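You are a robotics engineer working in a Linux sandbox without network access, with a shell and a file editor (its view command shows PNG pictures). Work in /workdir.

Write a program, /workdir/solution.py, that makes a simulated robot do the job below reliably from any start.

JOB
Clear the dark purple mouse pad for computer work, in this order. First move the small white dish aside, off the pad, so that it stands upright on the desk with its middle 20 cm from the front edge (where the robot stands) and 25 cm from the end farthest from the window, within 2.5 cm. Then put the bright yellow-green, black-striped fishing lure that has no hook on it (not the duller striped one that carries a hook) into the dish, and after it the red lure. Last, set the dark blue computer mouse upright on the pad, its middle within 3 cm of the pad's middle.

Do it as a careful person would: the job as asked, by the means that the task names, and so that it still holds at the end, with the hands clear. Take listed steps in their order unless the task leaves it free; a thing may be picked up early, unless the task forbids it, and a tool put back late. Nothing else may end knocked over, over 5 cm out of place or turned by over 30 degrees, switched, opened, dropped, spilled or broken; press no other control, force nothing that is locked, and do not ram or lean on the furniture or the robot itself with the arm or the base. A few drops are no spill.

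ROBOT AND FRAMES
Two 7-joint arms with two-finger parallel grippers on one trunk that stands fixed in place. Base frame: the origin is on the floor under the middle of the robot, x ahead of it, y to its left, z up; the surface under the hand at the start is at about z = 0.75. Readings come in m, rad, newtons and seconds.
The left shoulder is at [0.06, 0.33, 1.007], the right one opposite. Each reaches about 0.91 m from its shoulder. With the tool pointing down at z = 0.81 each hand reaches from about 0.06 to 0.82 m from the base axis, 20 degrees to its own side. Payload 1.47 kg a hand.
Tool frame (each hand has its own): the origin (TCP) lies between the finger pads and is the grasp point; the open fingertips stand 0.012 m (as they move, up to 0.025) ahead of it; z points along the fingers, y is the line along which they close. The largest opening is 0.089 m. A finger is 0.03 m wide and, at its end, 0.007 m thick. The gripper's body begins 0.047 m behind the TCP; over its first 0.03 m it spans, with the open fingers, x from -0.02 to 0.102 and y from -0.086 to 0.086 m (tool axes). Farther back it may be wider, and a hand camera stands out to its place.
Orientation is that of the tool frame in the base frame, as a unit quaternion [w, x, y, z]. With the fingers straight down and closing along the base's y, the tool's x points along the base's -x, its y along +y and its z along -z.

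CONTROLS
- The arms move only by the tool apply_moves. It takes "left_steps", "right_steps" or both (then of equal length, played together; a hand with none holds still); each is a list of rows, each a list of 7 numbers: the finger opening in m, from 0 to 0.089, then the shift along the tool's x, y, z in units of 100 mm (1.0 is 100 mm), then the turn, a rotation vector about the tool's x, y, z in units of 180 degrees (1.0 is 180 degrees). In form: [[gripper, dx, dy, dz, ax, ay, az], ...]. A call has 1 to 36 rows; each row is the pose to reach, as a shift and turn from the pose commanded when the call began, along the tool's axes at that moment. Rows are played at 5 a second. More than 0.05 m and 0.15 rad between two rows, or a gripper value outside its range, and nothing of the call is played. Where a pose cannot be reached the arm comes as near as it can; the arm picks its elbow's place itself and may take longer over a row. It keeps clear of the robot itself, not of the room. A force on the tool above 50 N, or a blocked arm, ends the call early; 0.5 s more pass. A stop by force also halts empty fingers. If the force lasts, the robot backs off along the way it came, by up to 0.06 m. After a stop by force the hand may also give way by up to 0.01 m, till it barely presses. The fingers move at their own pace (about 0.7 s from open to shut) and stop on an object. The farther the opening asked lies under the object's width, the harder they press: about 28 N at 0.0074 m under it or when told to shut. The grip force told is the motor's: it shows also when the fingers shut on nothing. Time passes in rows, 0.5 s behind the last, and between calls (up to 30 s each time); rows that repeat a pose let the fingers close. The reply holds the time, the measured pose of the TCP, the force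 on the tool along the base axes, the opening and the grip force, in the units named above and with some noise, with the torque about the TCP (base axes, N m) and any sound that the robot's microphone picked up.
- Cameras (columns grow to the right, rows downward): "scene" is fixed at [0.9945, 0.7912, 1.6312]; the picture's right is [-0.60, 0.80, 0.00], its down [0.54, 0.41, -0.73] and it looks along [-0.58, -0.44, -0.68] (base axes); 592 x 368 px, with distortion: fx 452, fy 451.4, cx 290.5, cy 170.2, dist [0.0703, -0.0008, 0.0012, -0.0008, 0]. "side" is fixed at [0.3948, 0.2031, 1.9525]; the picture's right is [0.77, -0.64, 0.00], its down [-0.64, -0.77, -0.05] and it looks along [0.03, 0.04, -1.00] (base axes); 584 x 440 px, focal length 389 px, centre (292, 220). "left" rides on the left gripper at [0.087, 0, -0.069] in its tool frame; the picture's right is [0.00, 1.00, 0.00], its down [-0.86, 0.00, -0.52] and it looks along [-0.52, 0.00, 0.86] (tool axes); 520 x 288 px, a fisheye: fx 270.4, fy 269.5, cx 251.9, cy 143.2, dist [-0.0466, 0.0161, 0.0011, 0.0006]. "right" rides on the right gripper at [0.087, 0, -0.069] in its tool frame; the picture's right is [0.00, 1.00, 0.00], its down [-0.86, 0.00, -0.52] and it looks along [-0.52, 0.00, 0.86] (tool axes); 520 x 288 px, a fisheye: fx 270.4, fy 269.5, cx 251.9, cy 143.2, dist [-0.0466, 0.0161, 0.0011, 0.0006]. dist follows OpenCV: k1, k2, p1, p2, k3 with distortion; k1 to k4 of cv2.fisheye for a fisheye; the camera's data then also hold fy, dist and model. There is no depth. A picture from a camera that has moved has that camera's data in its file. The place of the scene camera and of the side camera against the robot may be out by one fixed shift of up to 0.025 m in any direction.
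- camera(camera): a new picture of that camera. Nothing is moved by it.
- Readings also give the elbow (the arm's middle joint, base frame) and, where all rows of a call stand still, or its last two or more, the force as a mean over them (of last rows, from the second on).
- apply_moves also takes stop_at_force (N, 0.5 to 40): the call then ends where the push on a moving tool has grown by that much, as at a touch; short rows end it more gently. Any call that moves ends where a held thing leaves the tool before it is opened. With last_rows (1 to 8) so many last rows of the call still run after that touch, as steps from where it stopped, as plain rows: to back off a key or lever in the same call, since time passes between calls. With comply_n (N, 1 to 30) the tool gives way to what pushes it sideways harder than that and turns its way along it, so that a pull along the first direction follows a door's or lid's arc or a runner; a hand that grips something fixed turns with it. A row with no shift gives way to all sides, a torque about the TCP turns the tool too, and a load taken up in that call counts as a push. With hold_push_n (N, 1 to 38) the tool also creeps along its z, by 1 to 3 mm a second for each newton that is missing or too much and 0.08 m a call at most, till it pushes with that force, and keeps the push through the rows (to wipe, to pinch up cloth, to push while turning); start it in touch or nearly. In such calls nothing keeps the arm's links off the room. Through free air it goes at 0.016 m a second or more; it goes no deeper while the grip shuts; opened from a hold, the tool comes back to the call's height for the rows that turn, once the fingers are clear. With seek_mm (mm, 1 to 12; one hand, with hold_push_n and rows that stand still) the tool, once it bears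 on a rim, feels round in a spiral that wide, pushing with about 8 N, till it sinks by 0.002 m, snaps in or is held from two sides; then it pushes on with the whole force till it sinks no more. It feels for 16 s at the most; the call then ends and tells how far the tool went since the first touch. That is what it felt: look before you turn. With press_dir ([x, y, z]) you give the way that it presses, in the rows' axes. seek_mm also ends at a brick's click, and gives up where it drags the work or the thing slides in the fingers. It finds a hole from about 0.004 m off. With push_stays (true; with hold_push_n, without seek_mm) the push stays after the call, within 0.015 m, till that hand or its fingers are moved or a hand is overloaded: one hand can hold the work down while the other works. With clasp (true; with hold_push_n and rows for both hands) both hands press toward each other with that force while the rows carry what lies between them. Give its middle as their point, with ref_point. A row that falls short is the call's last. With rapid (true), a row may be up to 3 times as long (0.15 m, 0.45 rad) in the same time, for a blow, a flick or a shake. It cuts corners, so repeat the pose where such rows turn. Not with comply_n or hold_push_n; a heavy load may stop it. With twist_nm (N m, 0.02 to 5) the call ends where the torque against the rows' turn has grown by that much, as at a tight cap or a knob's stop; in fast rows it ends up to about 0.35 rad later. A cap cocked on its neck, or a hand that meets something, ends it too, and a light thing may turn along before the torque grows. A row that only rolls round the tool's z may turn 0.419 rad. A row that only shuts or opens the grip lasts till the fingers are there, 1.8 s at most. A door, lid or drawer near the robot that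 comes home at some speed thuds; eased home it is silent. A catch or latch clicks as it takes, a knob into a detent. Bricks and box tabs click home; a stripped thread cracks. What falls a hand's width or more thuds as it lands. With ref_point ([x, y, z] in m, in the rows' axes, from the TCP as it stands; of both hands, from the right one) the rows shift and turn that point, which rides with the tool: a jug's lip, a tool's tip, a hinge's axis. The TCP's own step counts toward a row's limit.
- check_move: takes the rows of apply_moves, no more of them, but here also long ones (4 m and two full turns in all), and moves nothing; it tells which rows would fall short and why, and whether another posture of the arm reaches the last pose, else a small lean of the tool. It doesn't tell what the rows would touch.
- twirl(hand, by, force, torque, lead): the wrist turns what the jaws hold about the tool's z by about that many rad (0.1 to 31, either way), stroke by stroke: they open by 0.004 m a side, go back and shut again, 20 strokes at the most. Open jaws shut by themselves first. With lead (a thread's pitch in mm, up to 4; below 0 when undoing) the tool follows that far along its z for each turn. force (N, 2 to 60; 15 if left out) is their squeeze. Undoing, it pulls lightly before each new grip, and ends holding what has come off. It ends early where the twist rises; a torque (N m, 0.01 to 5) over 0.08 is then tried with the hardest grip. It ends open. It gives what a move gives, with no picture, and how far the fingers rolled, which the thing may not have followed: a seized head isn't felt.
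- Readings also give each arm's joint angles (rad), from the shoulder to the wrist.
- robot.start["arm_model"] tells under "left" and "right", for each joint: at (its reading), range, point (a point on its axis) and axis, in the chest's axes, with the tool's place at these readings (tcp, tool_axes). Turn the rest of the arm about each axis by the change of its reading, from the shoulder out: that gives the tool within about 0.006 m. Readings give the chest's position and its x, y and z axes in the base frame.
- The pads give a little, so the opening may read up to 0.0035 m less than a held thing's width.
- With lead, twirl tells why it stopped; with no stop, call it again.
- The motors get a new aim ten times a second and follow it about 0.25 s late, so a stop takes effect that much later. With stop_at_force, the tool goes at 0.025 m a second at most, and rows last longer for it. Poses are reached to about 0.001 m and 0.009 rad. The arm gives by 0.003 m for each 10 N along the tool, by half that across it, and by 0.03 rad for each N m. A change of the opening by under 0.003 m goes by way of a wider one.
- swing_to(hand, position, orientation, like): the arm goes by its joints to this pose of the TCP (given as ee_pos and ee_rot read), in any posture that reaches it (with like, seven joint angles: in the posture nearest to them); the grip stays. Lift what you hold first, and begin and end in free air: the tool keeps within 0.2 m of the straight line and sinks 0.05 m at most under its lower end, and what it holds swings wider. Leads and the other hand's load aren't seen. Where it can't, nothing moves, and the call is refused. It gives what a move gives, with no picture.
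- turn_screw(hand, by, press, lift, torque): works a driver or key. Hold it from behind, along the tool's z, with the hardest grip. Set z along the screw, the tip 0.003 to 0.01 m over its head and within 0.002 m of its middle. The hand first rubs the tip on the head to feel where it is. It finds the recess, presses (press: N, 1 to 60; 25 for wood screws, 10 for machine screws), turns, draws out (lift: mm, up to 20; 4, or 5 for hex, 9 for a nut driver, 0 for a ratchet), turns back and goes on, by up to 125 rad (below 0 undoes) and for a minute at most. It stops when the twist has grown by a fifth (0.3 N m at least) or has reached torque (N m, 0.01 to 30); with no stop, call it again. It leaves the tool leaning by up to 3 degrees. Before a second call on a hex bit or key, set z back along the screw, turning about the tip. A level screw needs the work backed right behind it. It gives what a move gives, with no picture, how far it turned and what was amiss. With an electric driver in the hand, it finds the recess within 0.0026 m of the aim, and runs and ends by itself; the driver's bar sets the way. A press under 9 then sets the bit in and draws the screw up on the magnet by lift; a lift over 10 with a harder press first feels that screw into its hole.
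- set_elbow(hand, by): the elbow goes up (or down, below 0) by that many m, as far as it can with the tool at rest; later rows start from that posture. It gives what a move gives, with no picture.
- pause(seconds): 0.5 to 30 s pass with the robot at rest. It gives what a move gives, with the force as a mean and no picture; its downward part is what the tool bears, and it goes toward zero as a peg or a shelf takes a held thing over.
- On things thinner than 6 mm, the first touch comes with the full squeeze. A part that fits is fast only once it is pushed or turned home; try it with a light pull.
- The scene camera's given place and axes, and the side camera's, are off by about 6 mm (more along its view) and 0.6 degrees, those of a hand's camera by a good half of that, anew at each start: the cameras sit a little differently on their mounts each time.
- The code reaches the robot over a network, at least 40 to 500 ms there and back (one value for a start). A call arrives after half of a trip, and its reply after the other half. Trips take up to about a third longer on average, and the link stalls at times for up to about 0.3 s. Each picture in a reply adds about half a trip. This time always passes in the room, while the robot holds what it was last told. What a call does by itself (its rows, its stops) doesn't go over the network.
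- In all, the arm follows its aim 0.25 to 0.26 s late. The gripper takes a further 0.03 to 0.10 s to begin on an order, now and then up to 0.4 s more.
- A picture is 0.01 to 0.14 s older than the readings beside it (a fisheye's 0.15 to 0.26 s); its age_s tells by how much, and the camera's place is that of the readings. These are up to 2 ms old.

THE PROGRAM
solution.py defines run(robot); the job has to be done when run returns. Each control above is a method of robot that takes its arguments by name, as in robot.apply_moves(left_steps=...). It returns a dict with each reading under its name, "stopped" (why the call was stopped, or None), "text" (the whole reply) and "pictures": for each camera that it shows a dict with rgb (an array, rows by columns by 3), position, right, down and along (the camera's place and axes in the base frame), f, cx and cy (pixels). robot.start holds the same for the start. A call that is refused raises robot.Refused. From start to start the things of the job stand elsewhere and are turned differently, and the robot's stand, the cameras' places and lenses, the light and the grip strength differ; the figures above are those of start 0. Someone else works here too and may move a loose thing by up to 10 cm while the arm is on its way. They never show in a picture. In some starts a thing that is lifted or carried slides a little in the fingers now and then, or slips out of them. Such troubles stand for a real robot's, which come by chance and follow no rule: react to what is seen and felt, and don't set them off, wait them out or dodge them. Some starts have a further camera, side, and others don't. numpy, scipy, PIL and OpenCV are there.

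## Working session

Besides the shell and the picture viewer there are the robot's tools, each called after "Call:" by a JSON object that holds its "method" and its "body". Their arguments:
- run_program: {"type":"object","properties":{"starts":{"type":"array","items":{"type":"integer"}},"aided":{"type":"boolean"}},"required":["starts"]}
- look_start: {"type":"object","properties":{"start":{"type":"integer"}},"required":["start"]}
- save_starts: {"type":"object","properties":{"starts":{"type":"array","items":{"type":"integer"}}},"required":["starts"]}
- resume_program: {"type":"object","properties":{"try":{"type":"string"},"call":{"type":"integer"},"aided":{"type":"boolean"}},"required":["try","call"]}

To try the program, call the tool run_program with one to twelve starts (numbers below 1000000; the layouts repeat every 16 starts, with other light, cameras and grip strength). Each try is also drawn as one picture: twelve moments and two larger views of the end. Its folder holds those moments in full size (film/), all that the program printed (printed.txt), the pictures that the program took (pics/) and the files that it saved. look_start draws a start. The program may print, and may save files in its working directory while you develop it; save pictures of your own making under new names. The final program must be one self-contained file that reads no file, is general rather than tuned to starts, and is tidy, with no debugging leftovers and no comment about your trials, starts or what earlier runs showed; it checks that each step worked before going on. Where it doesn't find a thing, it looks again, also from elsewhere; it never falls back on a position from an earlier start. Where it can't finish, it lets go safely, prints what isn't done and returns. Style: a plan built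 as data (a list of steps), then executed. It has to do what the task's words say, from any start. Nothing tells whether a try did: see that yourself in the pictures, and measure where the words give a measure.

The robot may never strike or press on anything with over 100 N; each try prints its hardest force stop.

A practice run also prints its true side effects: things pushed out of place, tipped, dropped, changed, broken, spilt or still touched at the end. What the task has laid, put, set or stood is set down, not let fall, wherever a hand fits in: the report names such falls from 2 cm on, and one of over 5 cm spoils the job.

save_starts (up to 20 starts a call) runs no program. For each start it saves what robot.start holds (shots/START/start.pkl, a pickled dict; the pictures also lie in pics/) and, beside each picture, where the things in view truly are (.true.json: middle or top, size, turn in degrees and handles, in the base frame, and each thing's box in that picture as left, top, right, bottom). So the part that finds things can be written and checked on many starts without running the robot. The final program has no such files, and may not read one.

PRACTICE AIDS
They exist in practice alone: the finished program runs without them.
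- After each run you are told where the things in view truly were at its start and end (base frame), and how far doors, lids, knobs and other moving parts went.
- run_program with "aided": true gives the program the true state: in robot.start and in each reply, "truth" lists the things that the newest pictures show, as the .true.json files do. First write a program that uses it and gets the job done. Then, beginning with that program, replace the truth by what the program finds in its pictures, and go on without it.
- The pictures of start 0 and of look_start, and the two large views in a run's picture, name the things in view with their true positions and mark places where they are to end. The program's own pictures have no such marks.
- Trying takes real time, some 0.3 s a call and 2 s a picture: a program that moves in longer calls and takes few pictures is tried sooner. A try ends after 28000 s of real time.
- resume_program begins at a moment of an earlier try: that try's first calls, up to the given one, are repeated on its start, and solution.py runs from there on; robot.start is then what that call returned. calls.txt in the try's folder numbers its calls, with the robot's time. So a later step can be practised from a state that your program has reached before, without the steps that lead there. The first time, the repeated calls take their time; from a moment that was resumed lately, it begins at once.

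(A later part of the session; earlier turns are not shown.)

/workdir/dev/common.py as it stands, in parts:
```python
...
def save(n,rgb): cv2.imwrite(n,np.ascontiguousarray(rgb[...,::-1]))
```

View /workdir/runs/023_start209/film.png

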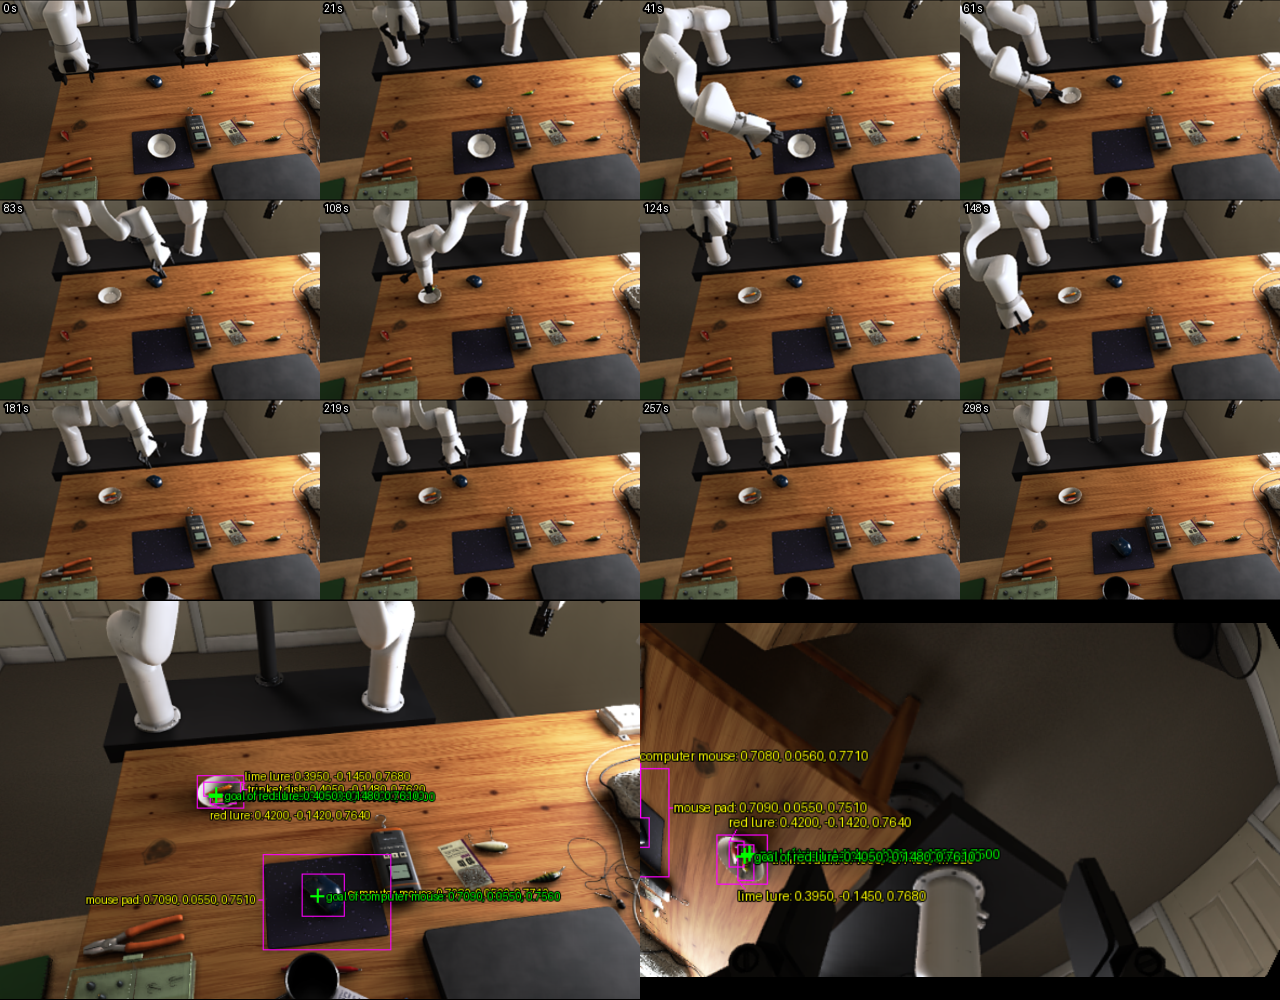

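View /workdir/runs/023_start215/film.png

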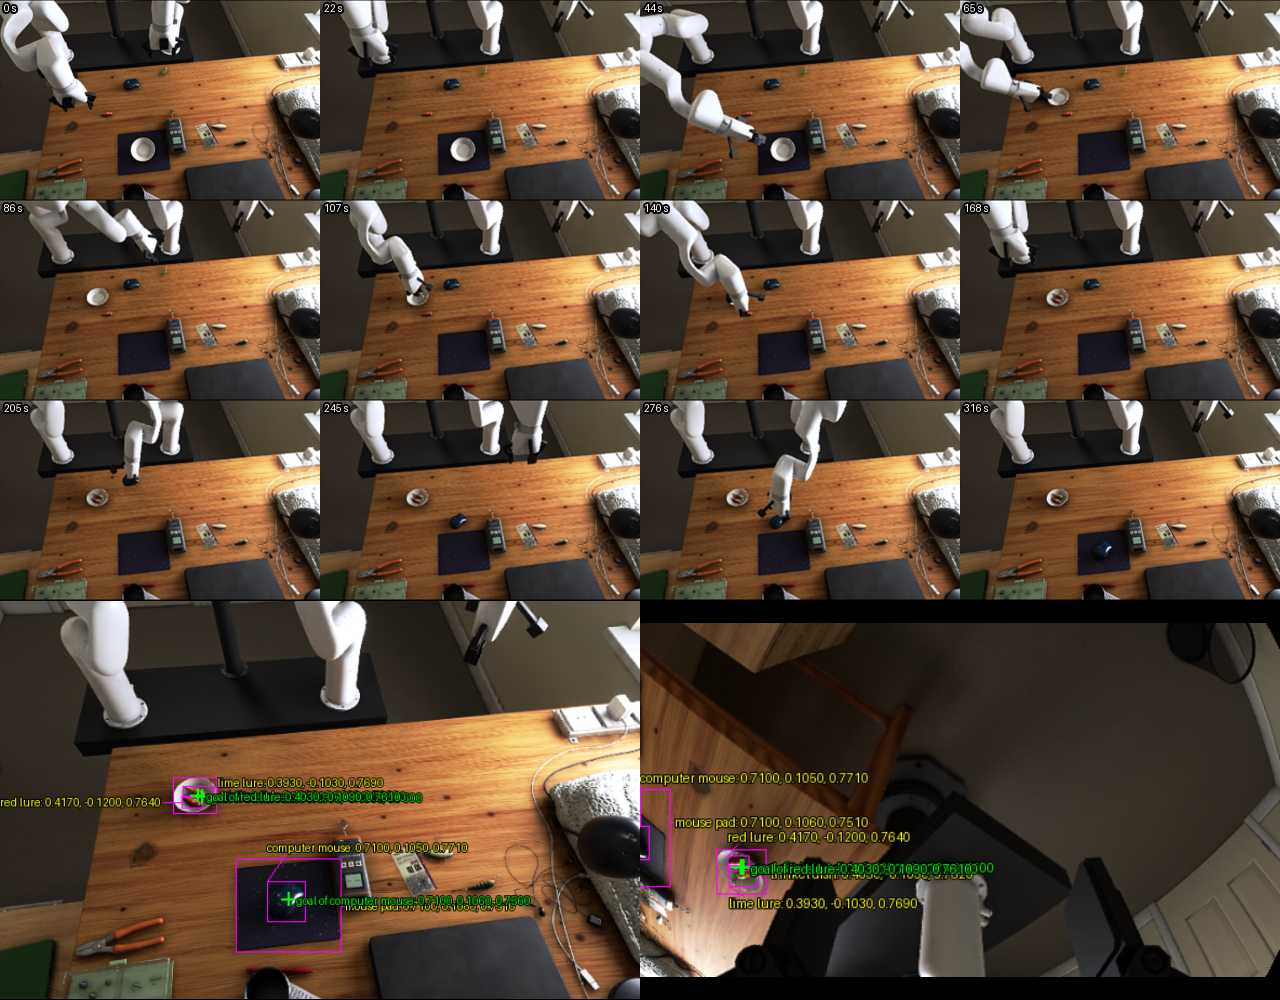

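```bash
cd /workdir; cp solution.py dev/final_v1.py; for s in 209 210 214 215; do echo == $s; ls runs/023_start$s/pics | grep -c png; grep -n -i "stop\|left the" runs/023_start$s/calls.txt | head; done; ls runs/023_start209 runs/023_start209/film; head -3 runs/023_start209/calls.txt
```

```text
== 209
46
== 210
47
== 214
42
== 215
47
runs/023_start209:
calls.txt
film
film.png
pics
printed.txt
solution.py

runs/023_start209/film:
00_0s.png
01_21s.png
02_41s.png
03_61s.png
04_83s.png
05_108s.png
06_124s.png
07_148s.png
08_181s.png
09_219s.png
10_257s.png
11_298s.png
1 3.7 s swing_to
2 7.9 s swing_to
3 11.6 s apply_moves
```

Call:
{"method": "run_program", "body": {"starts": [216,217,218,219,220,221,222,223], "aided": false}}

```text
start 216: the program ran to its end; ended at 213 s after 109 calls; force stops 0; side effects: none; picture: runs/024_start216/film.png
truly, at the start (base frame, m): trinket dish middle [0.71, 0.105, 0.765], turned -90.0 degrees; desk front top [0.335, 0.27, 0.75], turned -90.0 degrees; lime lure middle [0.424, 0.188, 0.756], turned 158.0 degrees; red lure middle [0.594, -0.246, 0.756], turned 109.0 degrees; computer mouse middle [0.349, 0.065, 0.769], turned 153.0 degrees; mouse pad middle [0.71, 0.105, 0.751], turned -91.0 degrees; scale hook middle [0.531, 0.267, 0.757], turned to -0.1 degrees (shut -100.0, open 100.0); battery lid middle [0.6, 0.265, 0.778], turned to -0.0 degrees (shut 0.0, open 120.0); scale unit button middle [0.648, 0.247, 0.78], slid to -0.0 (shut 0.0, open 0.002); scale zero button middle [0.648, 0.265, 0.78], slid to -0.0 (shut 0.0, open 0.002); scale power button middle [0.649, 0.282, 0.78], slid to -0.0 (shut 0.0, open 0.002); fish scale middle [0.655, 0.265, 0.764], turned -91.0 degrees; scroll wheel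 middle [0.338, 0.044, 0.771], turned to 0.0 degrees (shut 0.0, open 360.0); treble hook middle [0.608, 0.446, 0.757], turned 175.0 degrees; small link pack middle [0.667, 0.415, 0.754], turned -77.0 degrees; treble hook middle [0.601, 0.496, 0.757], turned 170.0 degrees
truly, at the end (base frame, m): trinket dish middle [0.402, -0.104, 0.762], turned -74.0 degrees; desk front top [0.335, 0.27, 0.75], turned -90.0 degrees; lime lure middle [0.406, -0.089, 0.769], turned 153.0 degrees; red lure middle [0.389, -0.118, 0.765], turned 153.0 degrees; computer mouse middle [0.708, 0.107, 0.771], turned 120.0 degrees; mouse pad middle [0.71, 0.105, 0.751], turned -91.0 degrees
truly, parts that move: scale hook turns from -100 (shut) to 100 (open) degrees: -0.1 at the start, -0.1 to -0.1 on the way, -0.1 at the end; battery lid turns from 0 (shut) to 120 (open) degrees: -0 at the start, -0 to -0 on the way, -0 at the end; scale unit button slides from 0 (shut) to 2 (open) mm: -0 at the start, -0 to -0 on the way, -0 at the end; scale zero button slides from 0 (shut) to 2 (open) mm: -0 at the start, -0 to -0 on the way, -0 at the end; scale power button slides from 0 (shut) to 2 (open) mm: -0 at the start, -0 to -0 on the way, -0 at the end; scroll wheel turns from 0 (shut) to 360 (open) degrees: 0 at the start, 0 to 0 on the way, 0 at the end; link pack lid turns from 0 (shut) to 170 (open) degrees: -0 at the start, -0 to -0 on the way, -0 at the end; load stem slides from -1 (shut) to 6 (open) mm: -0 at the start, -0 to -0 on the way, -0 at the end
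dish -> place on the desk: done
yellow-green lure -> dish: done
red lure -> dish: done
mouse -> pad: done

start 217: the program ran to its end; ended at 285 s after 128 calls; force stops 0; side effects: none; picture: runs/024_start217/film.png
truly, at the start (base frame, m): trinket dish middle [0.71, 0.105, 0.765], turned -90.0 degrees; desk front top [0.335, 0.27, 0.75], turned -90.0 degrees; lime lure middle [0.336, 0.371, 0.756], turned -49.0 degrees; red lure middle [0.553, -0.184, 0.756], turned 28.0 degrees; computer mouse middle [0.25, 0.118, 0.769], turned 116.0 degrees; mouse pad middle [0.71, 0.105, 0.751], turned -91.0 degrees; scale hook middle [0.531, 0.267, 0.757], turned to -0.1 degrees (shut -100.0, open 100.0); battery lid middle [0.6, 0.265, 0.778], turned to -0.0 degrees (shut 0.0, open 120.0); scale power button middle [0.649, 0.282, 0.78], slid to -0.0 (shut 0.0, open 0.002); scale zero button middle [0.648, 0.265, 0.78], slid to -0.0 (shut 0.0, open 0.002); scale unit button middle [0.648, 0.247, 0.78], slid to -0.0 (shut 0.0, open 0.002); fish scale middle [0.655, 0.265, 0.764], turned -91.0 degrees; treble hook middle [0.608, 0.446, 0.757], turned 175.0 degrees; treble hook middle [0.601, 0.496, 0.757], turned 170.0 degrees; small link pack middle [0.667, 0.415, 0.754], turned -77.0 degrees; scroll wheel middle [0.228, 0.107, 0.771], turned to 0.0 degrees (shut 0.0, open 360.0)
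truly, at the end (base frame, m): trinket dish middle [0.414, -0.096, 0.762], turned -76.0 degrees; desk front top [0.335, 0.27, 0.75], turned -90.0 degrees; lime lure middle [0.404, -0.106, 0.769], turned -39.0 degrees; red lure middle [0.427, -0.083, 0.764], turned -42.0 degrees; computer mouse middle [0.71, 0.105, 0.771], turned 119.0 degrees; mouse pad middle [0.71, 0.105, 0.751], turned -91.0 degrees
truly, parts that move: scale hook turns from -100 (shut) to 100 (open) degrees: -0.1 at the start, -0.1 to -0.1 on the way, -0.1 at the end; battery lid turns from 0 (shut) to 120 (open) degrees: -0 at the start, -0 to -0 on the way, -0 at the end; scale power button slides from 0 (shut) to 2 (open) mm: -0 at the start, -0 to -0 on the way, -0 at the end; scale zero button slides from 0 (shut) to 2 (open) mm: -0 at the start, -0 to -0 on the way, -0 at the end; scale unit button slides from 0 (shut) to 2 (open) mm: -0 at the start, -0 to -0 on the way, -0 at the end; scroll wheel turns from 0 (shut) to 360 (open) degrees: 0 at the start, 0 to 0 on the way, 0 at the end; tackle box catch turns from 0 (shut) to 30 (open) degrees: -0 at the start, -0 to -0 on the way, -0 at the end; link pack lid turns from 0 (shut) to 170 (open) degrees: -0 at the start, -0 to -0 on the way, -0 at the end
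Trying anew: the mouse is no longer seen as it lay.
dish -> place on the desk: done
yellow-green lure -> dish: done
red lure -> dish: done
mouse -> pad: done

start 218: the program ran to its end; ended at 227 s after 106 calls; force stops 0; side effects: none; picture: runs/024_start218/film.png
truly, at the start (base frame, m): trinket dish middle [0.71, 0.105, 0.765], turned -90.0 degrees; desk front top [0.335, 0.27, 0.75], turned -90.0 degrees; lime lure middle [0.259, 0.272, 0.756], turned -50.0 degrees; red lure middle [0.663, -0.121, 0.756], turned -152.0 degrees; computer mouse middle [0.311, 0.145, 0.769], turned -166.0 degrees; mouse pad middle [0.71, 0.105, 0.751], turned -91.0 degrees; scale hook middle [0.531, 0.267, 0.757], turned to -0.1 degrees (shut -100.0, open 100.0); battery lid middle [0.6, 0.265, 0.778], turned to -0.0 degrees (shut 0.0, open 120.0); scale power button middle [0.649, 0.282, 0.78], slid to -0.0 (shut 0.0, open 0.002); scale zero button middle [0.648, 0.265, 0.78], slid to -0.0 (shut 0.0, open 0.002); scale unit button middle [0.648, 0.247, 0.78], slid to -0.0 (shut 0.0, open 0.002); fish scale middle [0.655, 0.265, 0.764], turned -91.0 degrees; small link pack middle [0.667, 0.415, 0.754], turned -77.0 degrees; shad lure middle [0.634, 0.481, 0.757], turned -99.0 degrees; link pack lid middle [0.703, 0.421, 0.76], turned to -0.0 degrees (shut 0.0, open 170.0); scroll wheel middle [0.317, 0.121, 0.771], turned to 0.0 degrees (shut 0.0, open 360.0)
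truly, at the end (base frame, m): trinket dish middle [0.413, -0.095, 0.762], turned -106.0 degrees; desk front top [0.335, 0.27, 0.75], turned -90.0 degrees; lime lure middle [0.4, -0.087, 0.769], turned -116.0 degrees; red lure middle [0.427, -0.109, 0.765], turned -116.0 degrees; computer mouse middle [0.707, 0.109, 0.771], turned 121.0 degrees; mouse pad middle [0.71, 0.105, 0.751], turned -91.0 degrees
truly, parts that move: scale hook turns from -100 (shut) to 100 (open) degrees: -0.1 at the start, -0.1 to -0.1 on the way, -0.1 at the end; battery lid turns from 0 (shut) to 120 (open) degrees: -0 at the start, -0 to -0 on the way, -0 at the end; scale power button slides from 0 (shut) to 2 (open) mm: -0 at the start, -0 to -0 on the way, -0 at the end; scale zero button slides from 0 (shut) to 2 (open) mm: -0 at the start, -0 to -0 on the way, -0 at the end; scale unit button slides from 0 (shut) to 2 (open) mm: -0 at the start, -0 to -0 on the way, -0 at the end; link pack lid turns from 0 (shut) to 170 (open) degrees: -0 at the start, -0 to -0 on the way, -0 at the end; scroll wheel turns from 0 (shut) to 360 (open) degrees: 0 at the start, 0 to 0 on the way, 0 at the end; tackle box catch turns from 0 (shut) to 30 (open) degrees: -0 at the start, -0 to -0 on the way, -0 at the end
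dish -> place on the desk: done
yellow-green lure -> dish: done
red lure -> dish: done
mouse -> pad: done

start 219: the program ran to its end; ended at 241 s after 109 calls; force stops 0; side effects: none; picture: runs/024_start219/film.png
truly, at the start (base frame, m): trinket dish middle [0.76, 0.105, 0.765], turned -90.0 degrees; desk front top [0.385, 0.27, 0.75], turned -90.0 degrees; lime lure middle [0.287, 0.348, 0.756], turned 79.0 degrees; red lure middle [0.579, -0.108, 0.756], turned 148.0 degrees; computer mouse middle [0.455, 0.197, 0.769], turned 83.0 degrees; mouse pad middle [0.76, 0.105, 0.751], turned -91.0 degrees; pliers middle [0.793, -0.252, 0.758], turned -82.0 degrees; tackle box catch middle [0.852, -0.24, 0.779], turned to -0.0 degrees (shut 0.0, open 30.0); scale hook middle [0.581, 0.267, 0.757], turned to -0.1 degrees (shut -100.0, open 100.0); scale ring middle [0.607, 0.266, 0.764], turned to 15.1 degrees (shut -100.0, open 100.0); load stem middle [0.618, 0.266, 0.764], slid to -0.0 (shut -0.001, open 0.006); tackle box lid middle [0.924, -0.24, 0.788], turned to -0.0 degrees (shut 0.0, open 115.0); large sinker middle [0.877, -0.312, 0.765], turned -90.0 degrees; middle sinker middle [0.9, -0.29, 0.764], turned -90.0 degrees; battery lid middle [0.65, 0.265, 0.778], turned to -0.0 degrees (shut 0.0, open 120.0); tackle box middle [0.924, -0.24, 0.768], turned -90.0 degrees
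truly, at the end (base frame, m): trinket dish middle [0.449, -0.095, 0.762], turned -77.0 degrees; desk front top [0.385, 0.27, 0.75], turned -90.0 degrees; lime lure middle [0.454, -0.097, 0.769], turned 59.0 degrees; red lure middle [0.433, -0.086, 0.764], turned -113.0 degrees; computer mouse middle [0.76, 0.108, 0.771], turned 75.0 degrees; mouse pad middle [0.76, 0.105, 0.751], turned -91.0 degrees
truly, parts that move: tackle box catch turns from 0 (shut) to 30 (open) degrees: -0 at the start, -0 to -0 on the way, -0 at the end; scale hook turns from -100 (shut) to 100 (open) degrees: -0.1 at the start, -0.1 to -0.1 on the way, -0.1 at the end; scale ring turns from -100 (shut) to 100 (open) degrees: 15.1 at the start, 15.1 to 15.1 on the way, 15.1 at the end; load stem slides from -1 (shut) to 6 (open) mm: -0 at the start, -0 to -0 on the way, -0 at the end; tackle box lid turns from 0 (shut) to 115 (open) degrees: -0 at the start, -0 to -0 on the way, -0 at the end; battery lid turns from 0 (shut) to 120 (open) degrees: -0 at the start, -0 to -0 on the way, -0 at the end; scale power button slides from 0 (shut) to 2 (open) mm: -0 at the start, -0 to -0 on the way, -0 at the end; scale zero button slides from 0 (shut) to 2 (open) mm: -0 at the start, -0 to -0 on the way, -0 at the end
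dish -> place on the desk: done
yellow-green lure -> dish: done
red lure -> dish: done
mouse -> pad: done

start 220: the program ran to its end; ended at 256 s after 108 calls; force stops 0; side effects: none; picture: runs/024_start220/film.png
truly, at the start (base frame, m): trinket dish middle [0.76, 0.105, 0.765], turned -90.0 degrees; desk front top [0.385, 0.27, 0.75], turned -90.0 degrees; lime lure middle [0.355, 0.246, 0.756], turned 18.0 degrees; red lure middle [0.641, -0.08, 0.756], turned -22.0 degrees; computer mouse middle [0.359, 0.108, 0.769], turned 130.0 degrees; mouse pad middle [0.76, 0.105, 0.751], turned -91.0 degrees; scroll wheel middle [0.341, 0.092, 0.771], turned to 0.0 degrees (shut 0.0, open 360.0); scale hook middle [0.581, 0.267, 0.757], turned to -0.1 degrees (shut -100.0, open 100.0); battery lid middle [0.65, 0.265, 0.778], turned to -0.0 degrees (shut 0.0, open 120.0); scale unit button middle [0.698, 0.247, 0.78], slid to -0.0 (shut 0.0, open 0.002); scale zero button middle [0.698, 0.265, 0.78], slid to -0.0 (shut 0.0, open 0.002); scale power button middle [0.699, 0.282, 0.78], slid to -0.0 (shut 0.0, open 0.002); fish scale middle [0.705, 0.265, 0.764], turned -91.0 degrees
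truly, at the end (base frame, m): trinket dish middle [0.452, -0.094, 0.762], turned -104.0 degrees; desk front top [0.385, 0.27, 0.75], turned -90.0 degrees; lime lure middle [0.455, -0.107, 0.769], turned 22.0 degrees; red lure middle [0.449, -0.074, 0.764], turned 22.0 degrees; computer mouse middle [0.758, 0.105, 0.771], turned 88.0 degrees; mouse pad middle [0.76, 0.105, 0.751], turned -91.0 degrees
truly, parts that move: scroll wheel turns from 0 (shut) to 360 (open) degrees: 0 at the start, 0 to 0 on the way, -0 at the end; scale hook turns from -100 (shut) to 100 (open) degrees: -0.1 at the start, -0.1 to -0.1 on the way, -0.1 at the end; battery lid turns from 0 (shut) to 120 (open) degrees: -0 at the start, -0 to -0 on the way, -0 at the end; scale unit button slides from 0 (shut) to 2 (open) mm: -0 at the start, -0 to -0 on the way, -0 at the end; scale zero button slides from 0 (shut) to 2 (open) mm: -0 at the start, -0 to -0 on the way, -0 at the end; scale power button slides from 0 (shut) to 2 (open) mm: -0 at the start, -0 to -0 on the way, -0 at the end; link pack lid turns from 0 (shut) to 170 (open) degrees: -0 at the start, -0 to -0 on the way, -0 at the end; load stem slides from -1 (shut) to 6 (open) mm: -0 at the start, -0 to -0 on the way, -0 at the end
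dish -> place on the desk: done
yellow-green lure -> dish: done
red lure -> dish: done
mouse -> pad: done

start 221: the program ran to its end; ended at 298 s after 131 calls; force stops 0; side effects: none; picture: runs/024_start221/film.png
truly, at the start (base frame, m): trinket dish middle [0.71, 0.105, 0.765], turned -90.0 degrees; desk front top [0.335, 0.27, 0.75], turned -90.0 degrees; lime lure middle [0.388, 0.48, 0.756], turned 143.0 degrees; red lure middle [0.715, -0.078, 0.756], turned -177.0 degrees; computer mouse middle [0.34, 0.08, 0.769], turned 61.0 degrees; mouse pad middle [0.71, 0.105, 0.751], turned -91.0 degrees; scale hook middle [0.531, 0.267, 0.757], turned to -0.1 degrees (shut -100.0, open 100.0); battery lid middle [0.6, 0.265, 0.778], turned to -0.0 degrees (shut 0.0, open 120.0); scale power button middle [0.649, 0.282, 0.78], slid to -0.0 (shut 0.0, open 0.002); scale zero button middle [0.648, 0.265, 0.78], slid to -0.0 (shut 0.0, open 0.002); scale unit button middle [0.648, 0.247, 0.78], slid to -0.0 (shut 0.0, open 0.002); treble hook middle [0.608, 0.446, 0.757], turned 175.0 degrees; fish scale middle [0.655, 0.265, 0.764], turned -91.0 degrees; scroll wheel middle [0.319, 0.091, 0.771], turned to 0.0 degrees (shut 0.0, open 360.0); shad lure middle [0.634, 0.481, 0.757], turned -99.0 degrees; small link pack middle [0.667, 0.415, 0.754], turned -77.0 degrees
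truly, at the end (base frame, m): trinket dish middle [0.396, -0.104, 0.762], turned -72.0 degrees; desk front top [0.335, 0.27, 0.75], turned -90.0 degrees; lime lure middle [0.413, -0.088, 0.77], turned 150.0 degrees; red lure middle [0.382, -0.116, 0.764], turned 146.0 degrees; computer mouse middle [0.711, 0.106, 0.771], turned 61.0 degrees; mouse pad middle [0.71, 0.105, 0.751], turned -91.0 degrees
truly, parts that move: scale hook turns from -100 (shut) to 100 (open) degrees: -0.1 at the start, -0.1 to -0.1 on the way, -0.1 at the end; battery lid turns from 0 (shut) to 120 (open) degrees: -0 at the start, -0 to -0 on the way, -0 at the end; scale power button slides from 0 (shut) to 2 (open) mm: -0 at the start, -0 to -0 on the way, -0 at the end; scale zero button slides from 0 (shut) to 2 (open) mm: -0 at the start, -0 to -0 on the way, -0 at the end; scale unit button slides from 0 (shut) to 2 (open) mm: -0 at the start, -0 to -0 on the way, -0 at the end; scroll wheel turns from 0 (shut) to 360 (open) degrees: 0 at the start, 0 to 0 on the way, 0 at the end; link pack lid turns from 0 (shut) to 170 (open) degrees: -0 at the start, -0 to -0 on the way, -0 at the end; load stem slides from -1 (shut) to 6 (open) mm: -0 at the start, -0 to -0 on the way, -0 at the end
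Trying anew: the mouse is no longer seen as it lay.
dish -> place on the desk: done
yellow-green lure -> dish: done
red lure -> dish: done
mouse -> pad: done

start 222: the program ran to its end; ended at 284 s after 128 calls; force stops 0; side effects: none; picture: runs/024_start222/film.png
truly, at the start (base frame, m): trinket dish middle [0.76, 0.055, 0.765], turned -90.0 degrees; desk front top [0.385, 0.22, 0.75], turned -90.0 degrees; lime lure middle [0.342, 0.409, 0.756], turned 174.0 degrees; red lure middle [0.598, -0.211, 0.756], turned -138.0 degrees; computer mouse middle [0.377, 0.036, 0.769], turned 58.0 degrees; mouse pad middle [0.76, 0.055, 0.751], turned -91.0 degrees; scroll wheel middle [0.357, 0.049, 0.771], turned to 0.0 degrees (shut 0.0, open 360.0); scale hook middle [0.581, 0.217, 0.757], turned to -0.1 degrees (shut -100.0, open 100.0); battery lid middle [0.65, 0.215, 0.778], turned to -0.0 degrees (shut 0.0, open 120.0); scale unit button middle [0.698, 0.197, 0.78], slid to -0.0 (shut 0.0, open 0.002); scale zero button middle [0.698, 0.215, 0.78], slid to -0.0 (shut 0.0, open 0.002); scale power button middle [0.699, 0.232, 0.78], slid to -0.0 (shut 0.0, open 0.002); fish scale middle [0.705, 0.215, 0.764], turned -91.0 degrees
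truly, at the end (base frame, m): trinket dish middle [0.45, -0.143, 0.762], turned -108.0 degrees; desk front top [0.385, 0.22, 0.75], turned -90.0 degrees; lime lure middle [0.446, -0.137, 0.768], turned 169.0 degrees; red lure middle [0.444, -0.162, 0.764], turned 166.0 degrees; computer mouse middle [0.757, 0.052, 0.771], turned 59.0 degrees; mouse pad middle [0.76, 0.055, 0.751], turned -91.0 degrees
truly, parts that move: scroll wheel turns from 0 (shut) to 360 (open) degrees: 0 at the start, 0 to 0 on the way, 0 at the end; scale hook turns from -100 (shut) to 100 (open) degrees: -0.1 at the start, -0.1 to -0.1 on the way, -0.1 at the end; battery lid turns from 0 (shut) to 120 (open) degrees: -0 at the start, -0 to -0 on the way, -0 at the end; scale unit button slides from 0 (shut) to 2 (open) mm: -0 at the start, -0 to -0 on the way, -0 at the end; scale zero button slides from 0 (shut) to 2 (open) mm: -0 at the start, -0 to -0 on the way, -0 at the end; scale power button slides from 0 (shut) to 2 (open) mm: -0 at the start, -0 to -0 on the way, -0 at the end; load stem slides from -1 (shut) to 6 (open) mm: -0 at the start, -0 to -0 on the way, -0 at the end; link pack lid turns from 0 (shut) to 170 (open) degrees: -0 at the start, -0 to -0 on the way, -0 at the end
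Trying anew: the jaws did not close on the dish.
dish -> place on the desk: done
yellow-green lure -> dish: done
red lure -> dish: done
mouse -> pad: done

start 223: the program ran to its end; ended at 220 s after 106 calls; force stops 0; side effects: none; picture: runs/024_start223/film.png
truly, at the start (base frame, m): trinket dish middle [0.71, 0.105, 0.765], turned -90.0 degrees; desk front top [0.335, 0.27, 0.75], turned -90.0 degrees; lime lure middle [0.309, 0.213, 0.756], turned -80.0 degrees; red lure middle [0.61, -0.071, 0.756], turned -24.0 degrees; computer mouse middle [0.404, 0.111, 0.769], turned -21.0 degrees; mouse pad middle [0.71, 0.105, 0.751], turned -91.0 degrees; scale hook middle [0.531, 0.267, 0.757], turned to -0.1 degrees (shut -100.0, open 100.0); battery lid middle [0.6, 0.265, 0.778], turned to -0.0 degrees (shut 0.0, open 120.0); scale unit button middle [0.648, 0.247, 0.78], slid to -0.0 (shut 0.0, open 0.002); scale zero button middle [0.648, 0.265, 0.78], slid to -0.0 (shut 0.0, open 0.002); scale power button middle [0.649, 0.282, 0.78], slid to -0.0 (shut 0.0, open 0.002); fish scale middle [0.655, 0.265, 0.764], turned -91.0 degrees; pliers middle [0.743, -0.252, 0.758], turned -82.0 degrees; tackle box catch middle [0.802, -0.24, 0.779], turned to -0.0 degrees (shut 0.0, open 30.0)
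truly, at the end (base frame, m): trinket dish middle [0.404, -0.101, 0.762], turned -75.0 degrees; desk front top [0.335, 0.27, 0.75], turned -90.0 degrees; lime lure middle [0.392, -0.096, 0.769], turned -119.0 degrees; red lure middle [0.42, -0.106, 0.764], turned 66.0 degrees; computer mouse middle [0.71, 0.102, 0.771], turned -45.0 degrees; mouse pad middle [0.71, 0.105, 0.751], turned -91.0 degrees
truly, parts that move: scale hook turns from -100 (shut) to 100 (open) degrees: -0.1 at the start, -0.1 to -0.1 on the way, -0.1 at the end; battery lid turns from 0 (shut) to 120 (open) degrees: -0 at the start, -0 to -0 on the way, -0 at the end; scale unit button slides from 0 (shut) to 2 (open) mm: -0 at the start, -0 to -0 on the way, -0 at the end; scale zero button slides from 0 (shut) to 2 (open) mm: -0 at the start, -0 to -0 on the way, -0 at the end; scale power button slides from 0 (shut) to 2 (open) mm: -0 at the start, -0 to -0 on the way, -0 at the end; tackle box catch turns from 0 (shut) to 30 (open) degrees: -0 at the start, -0 to -0 on the way, -0 at the end; link pack lid turns from 0 (shut) to 170 (open) degrees: -0 at the start, -0 to -0 on the way, -0 at the end; load stem slides from -1 (shut) to 6 (open) mm: -0 at the start, -0 to -0 on the way, -0 at the end
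dish -> place on the desk: done
yellow-green lure -> dish: done
red lure -> dish: done
mouse -> pad: done
```

```bash
cd /workdir; python3 - <<'E'
from PIL import Image
a=Image.open('/workdir/runs/023_start210/film.png').crop((0,0,1280,600)); b=Image.open('/workdir/runs/023_start214/film.png').crop((0,0,1280,600))
m=Image.new('RGB',(1280,1206),'white'); m.paste(a,(0,0)); m.paste(b,(0,606)); m.save('/workdir/dev/a.png')
E
```

```text
(no output)
```

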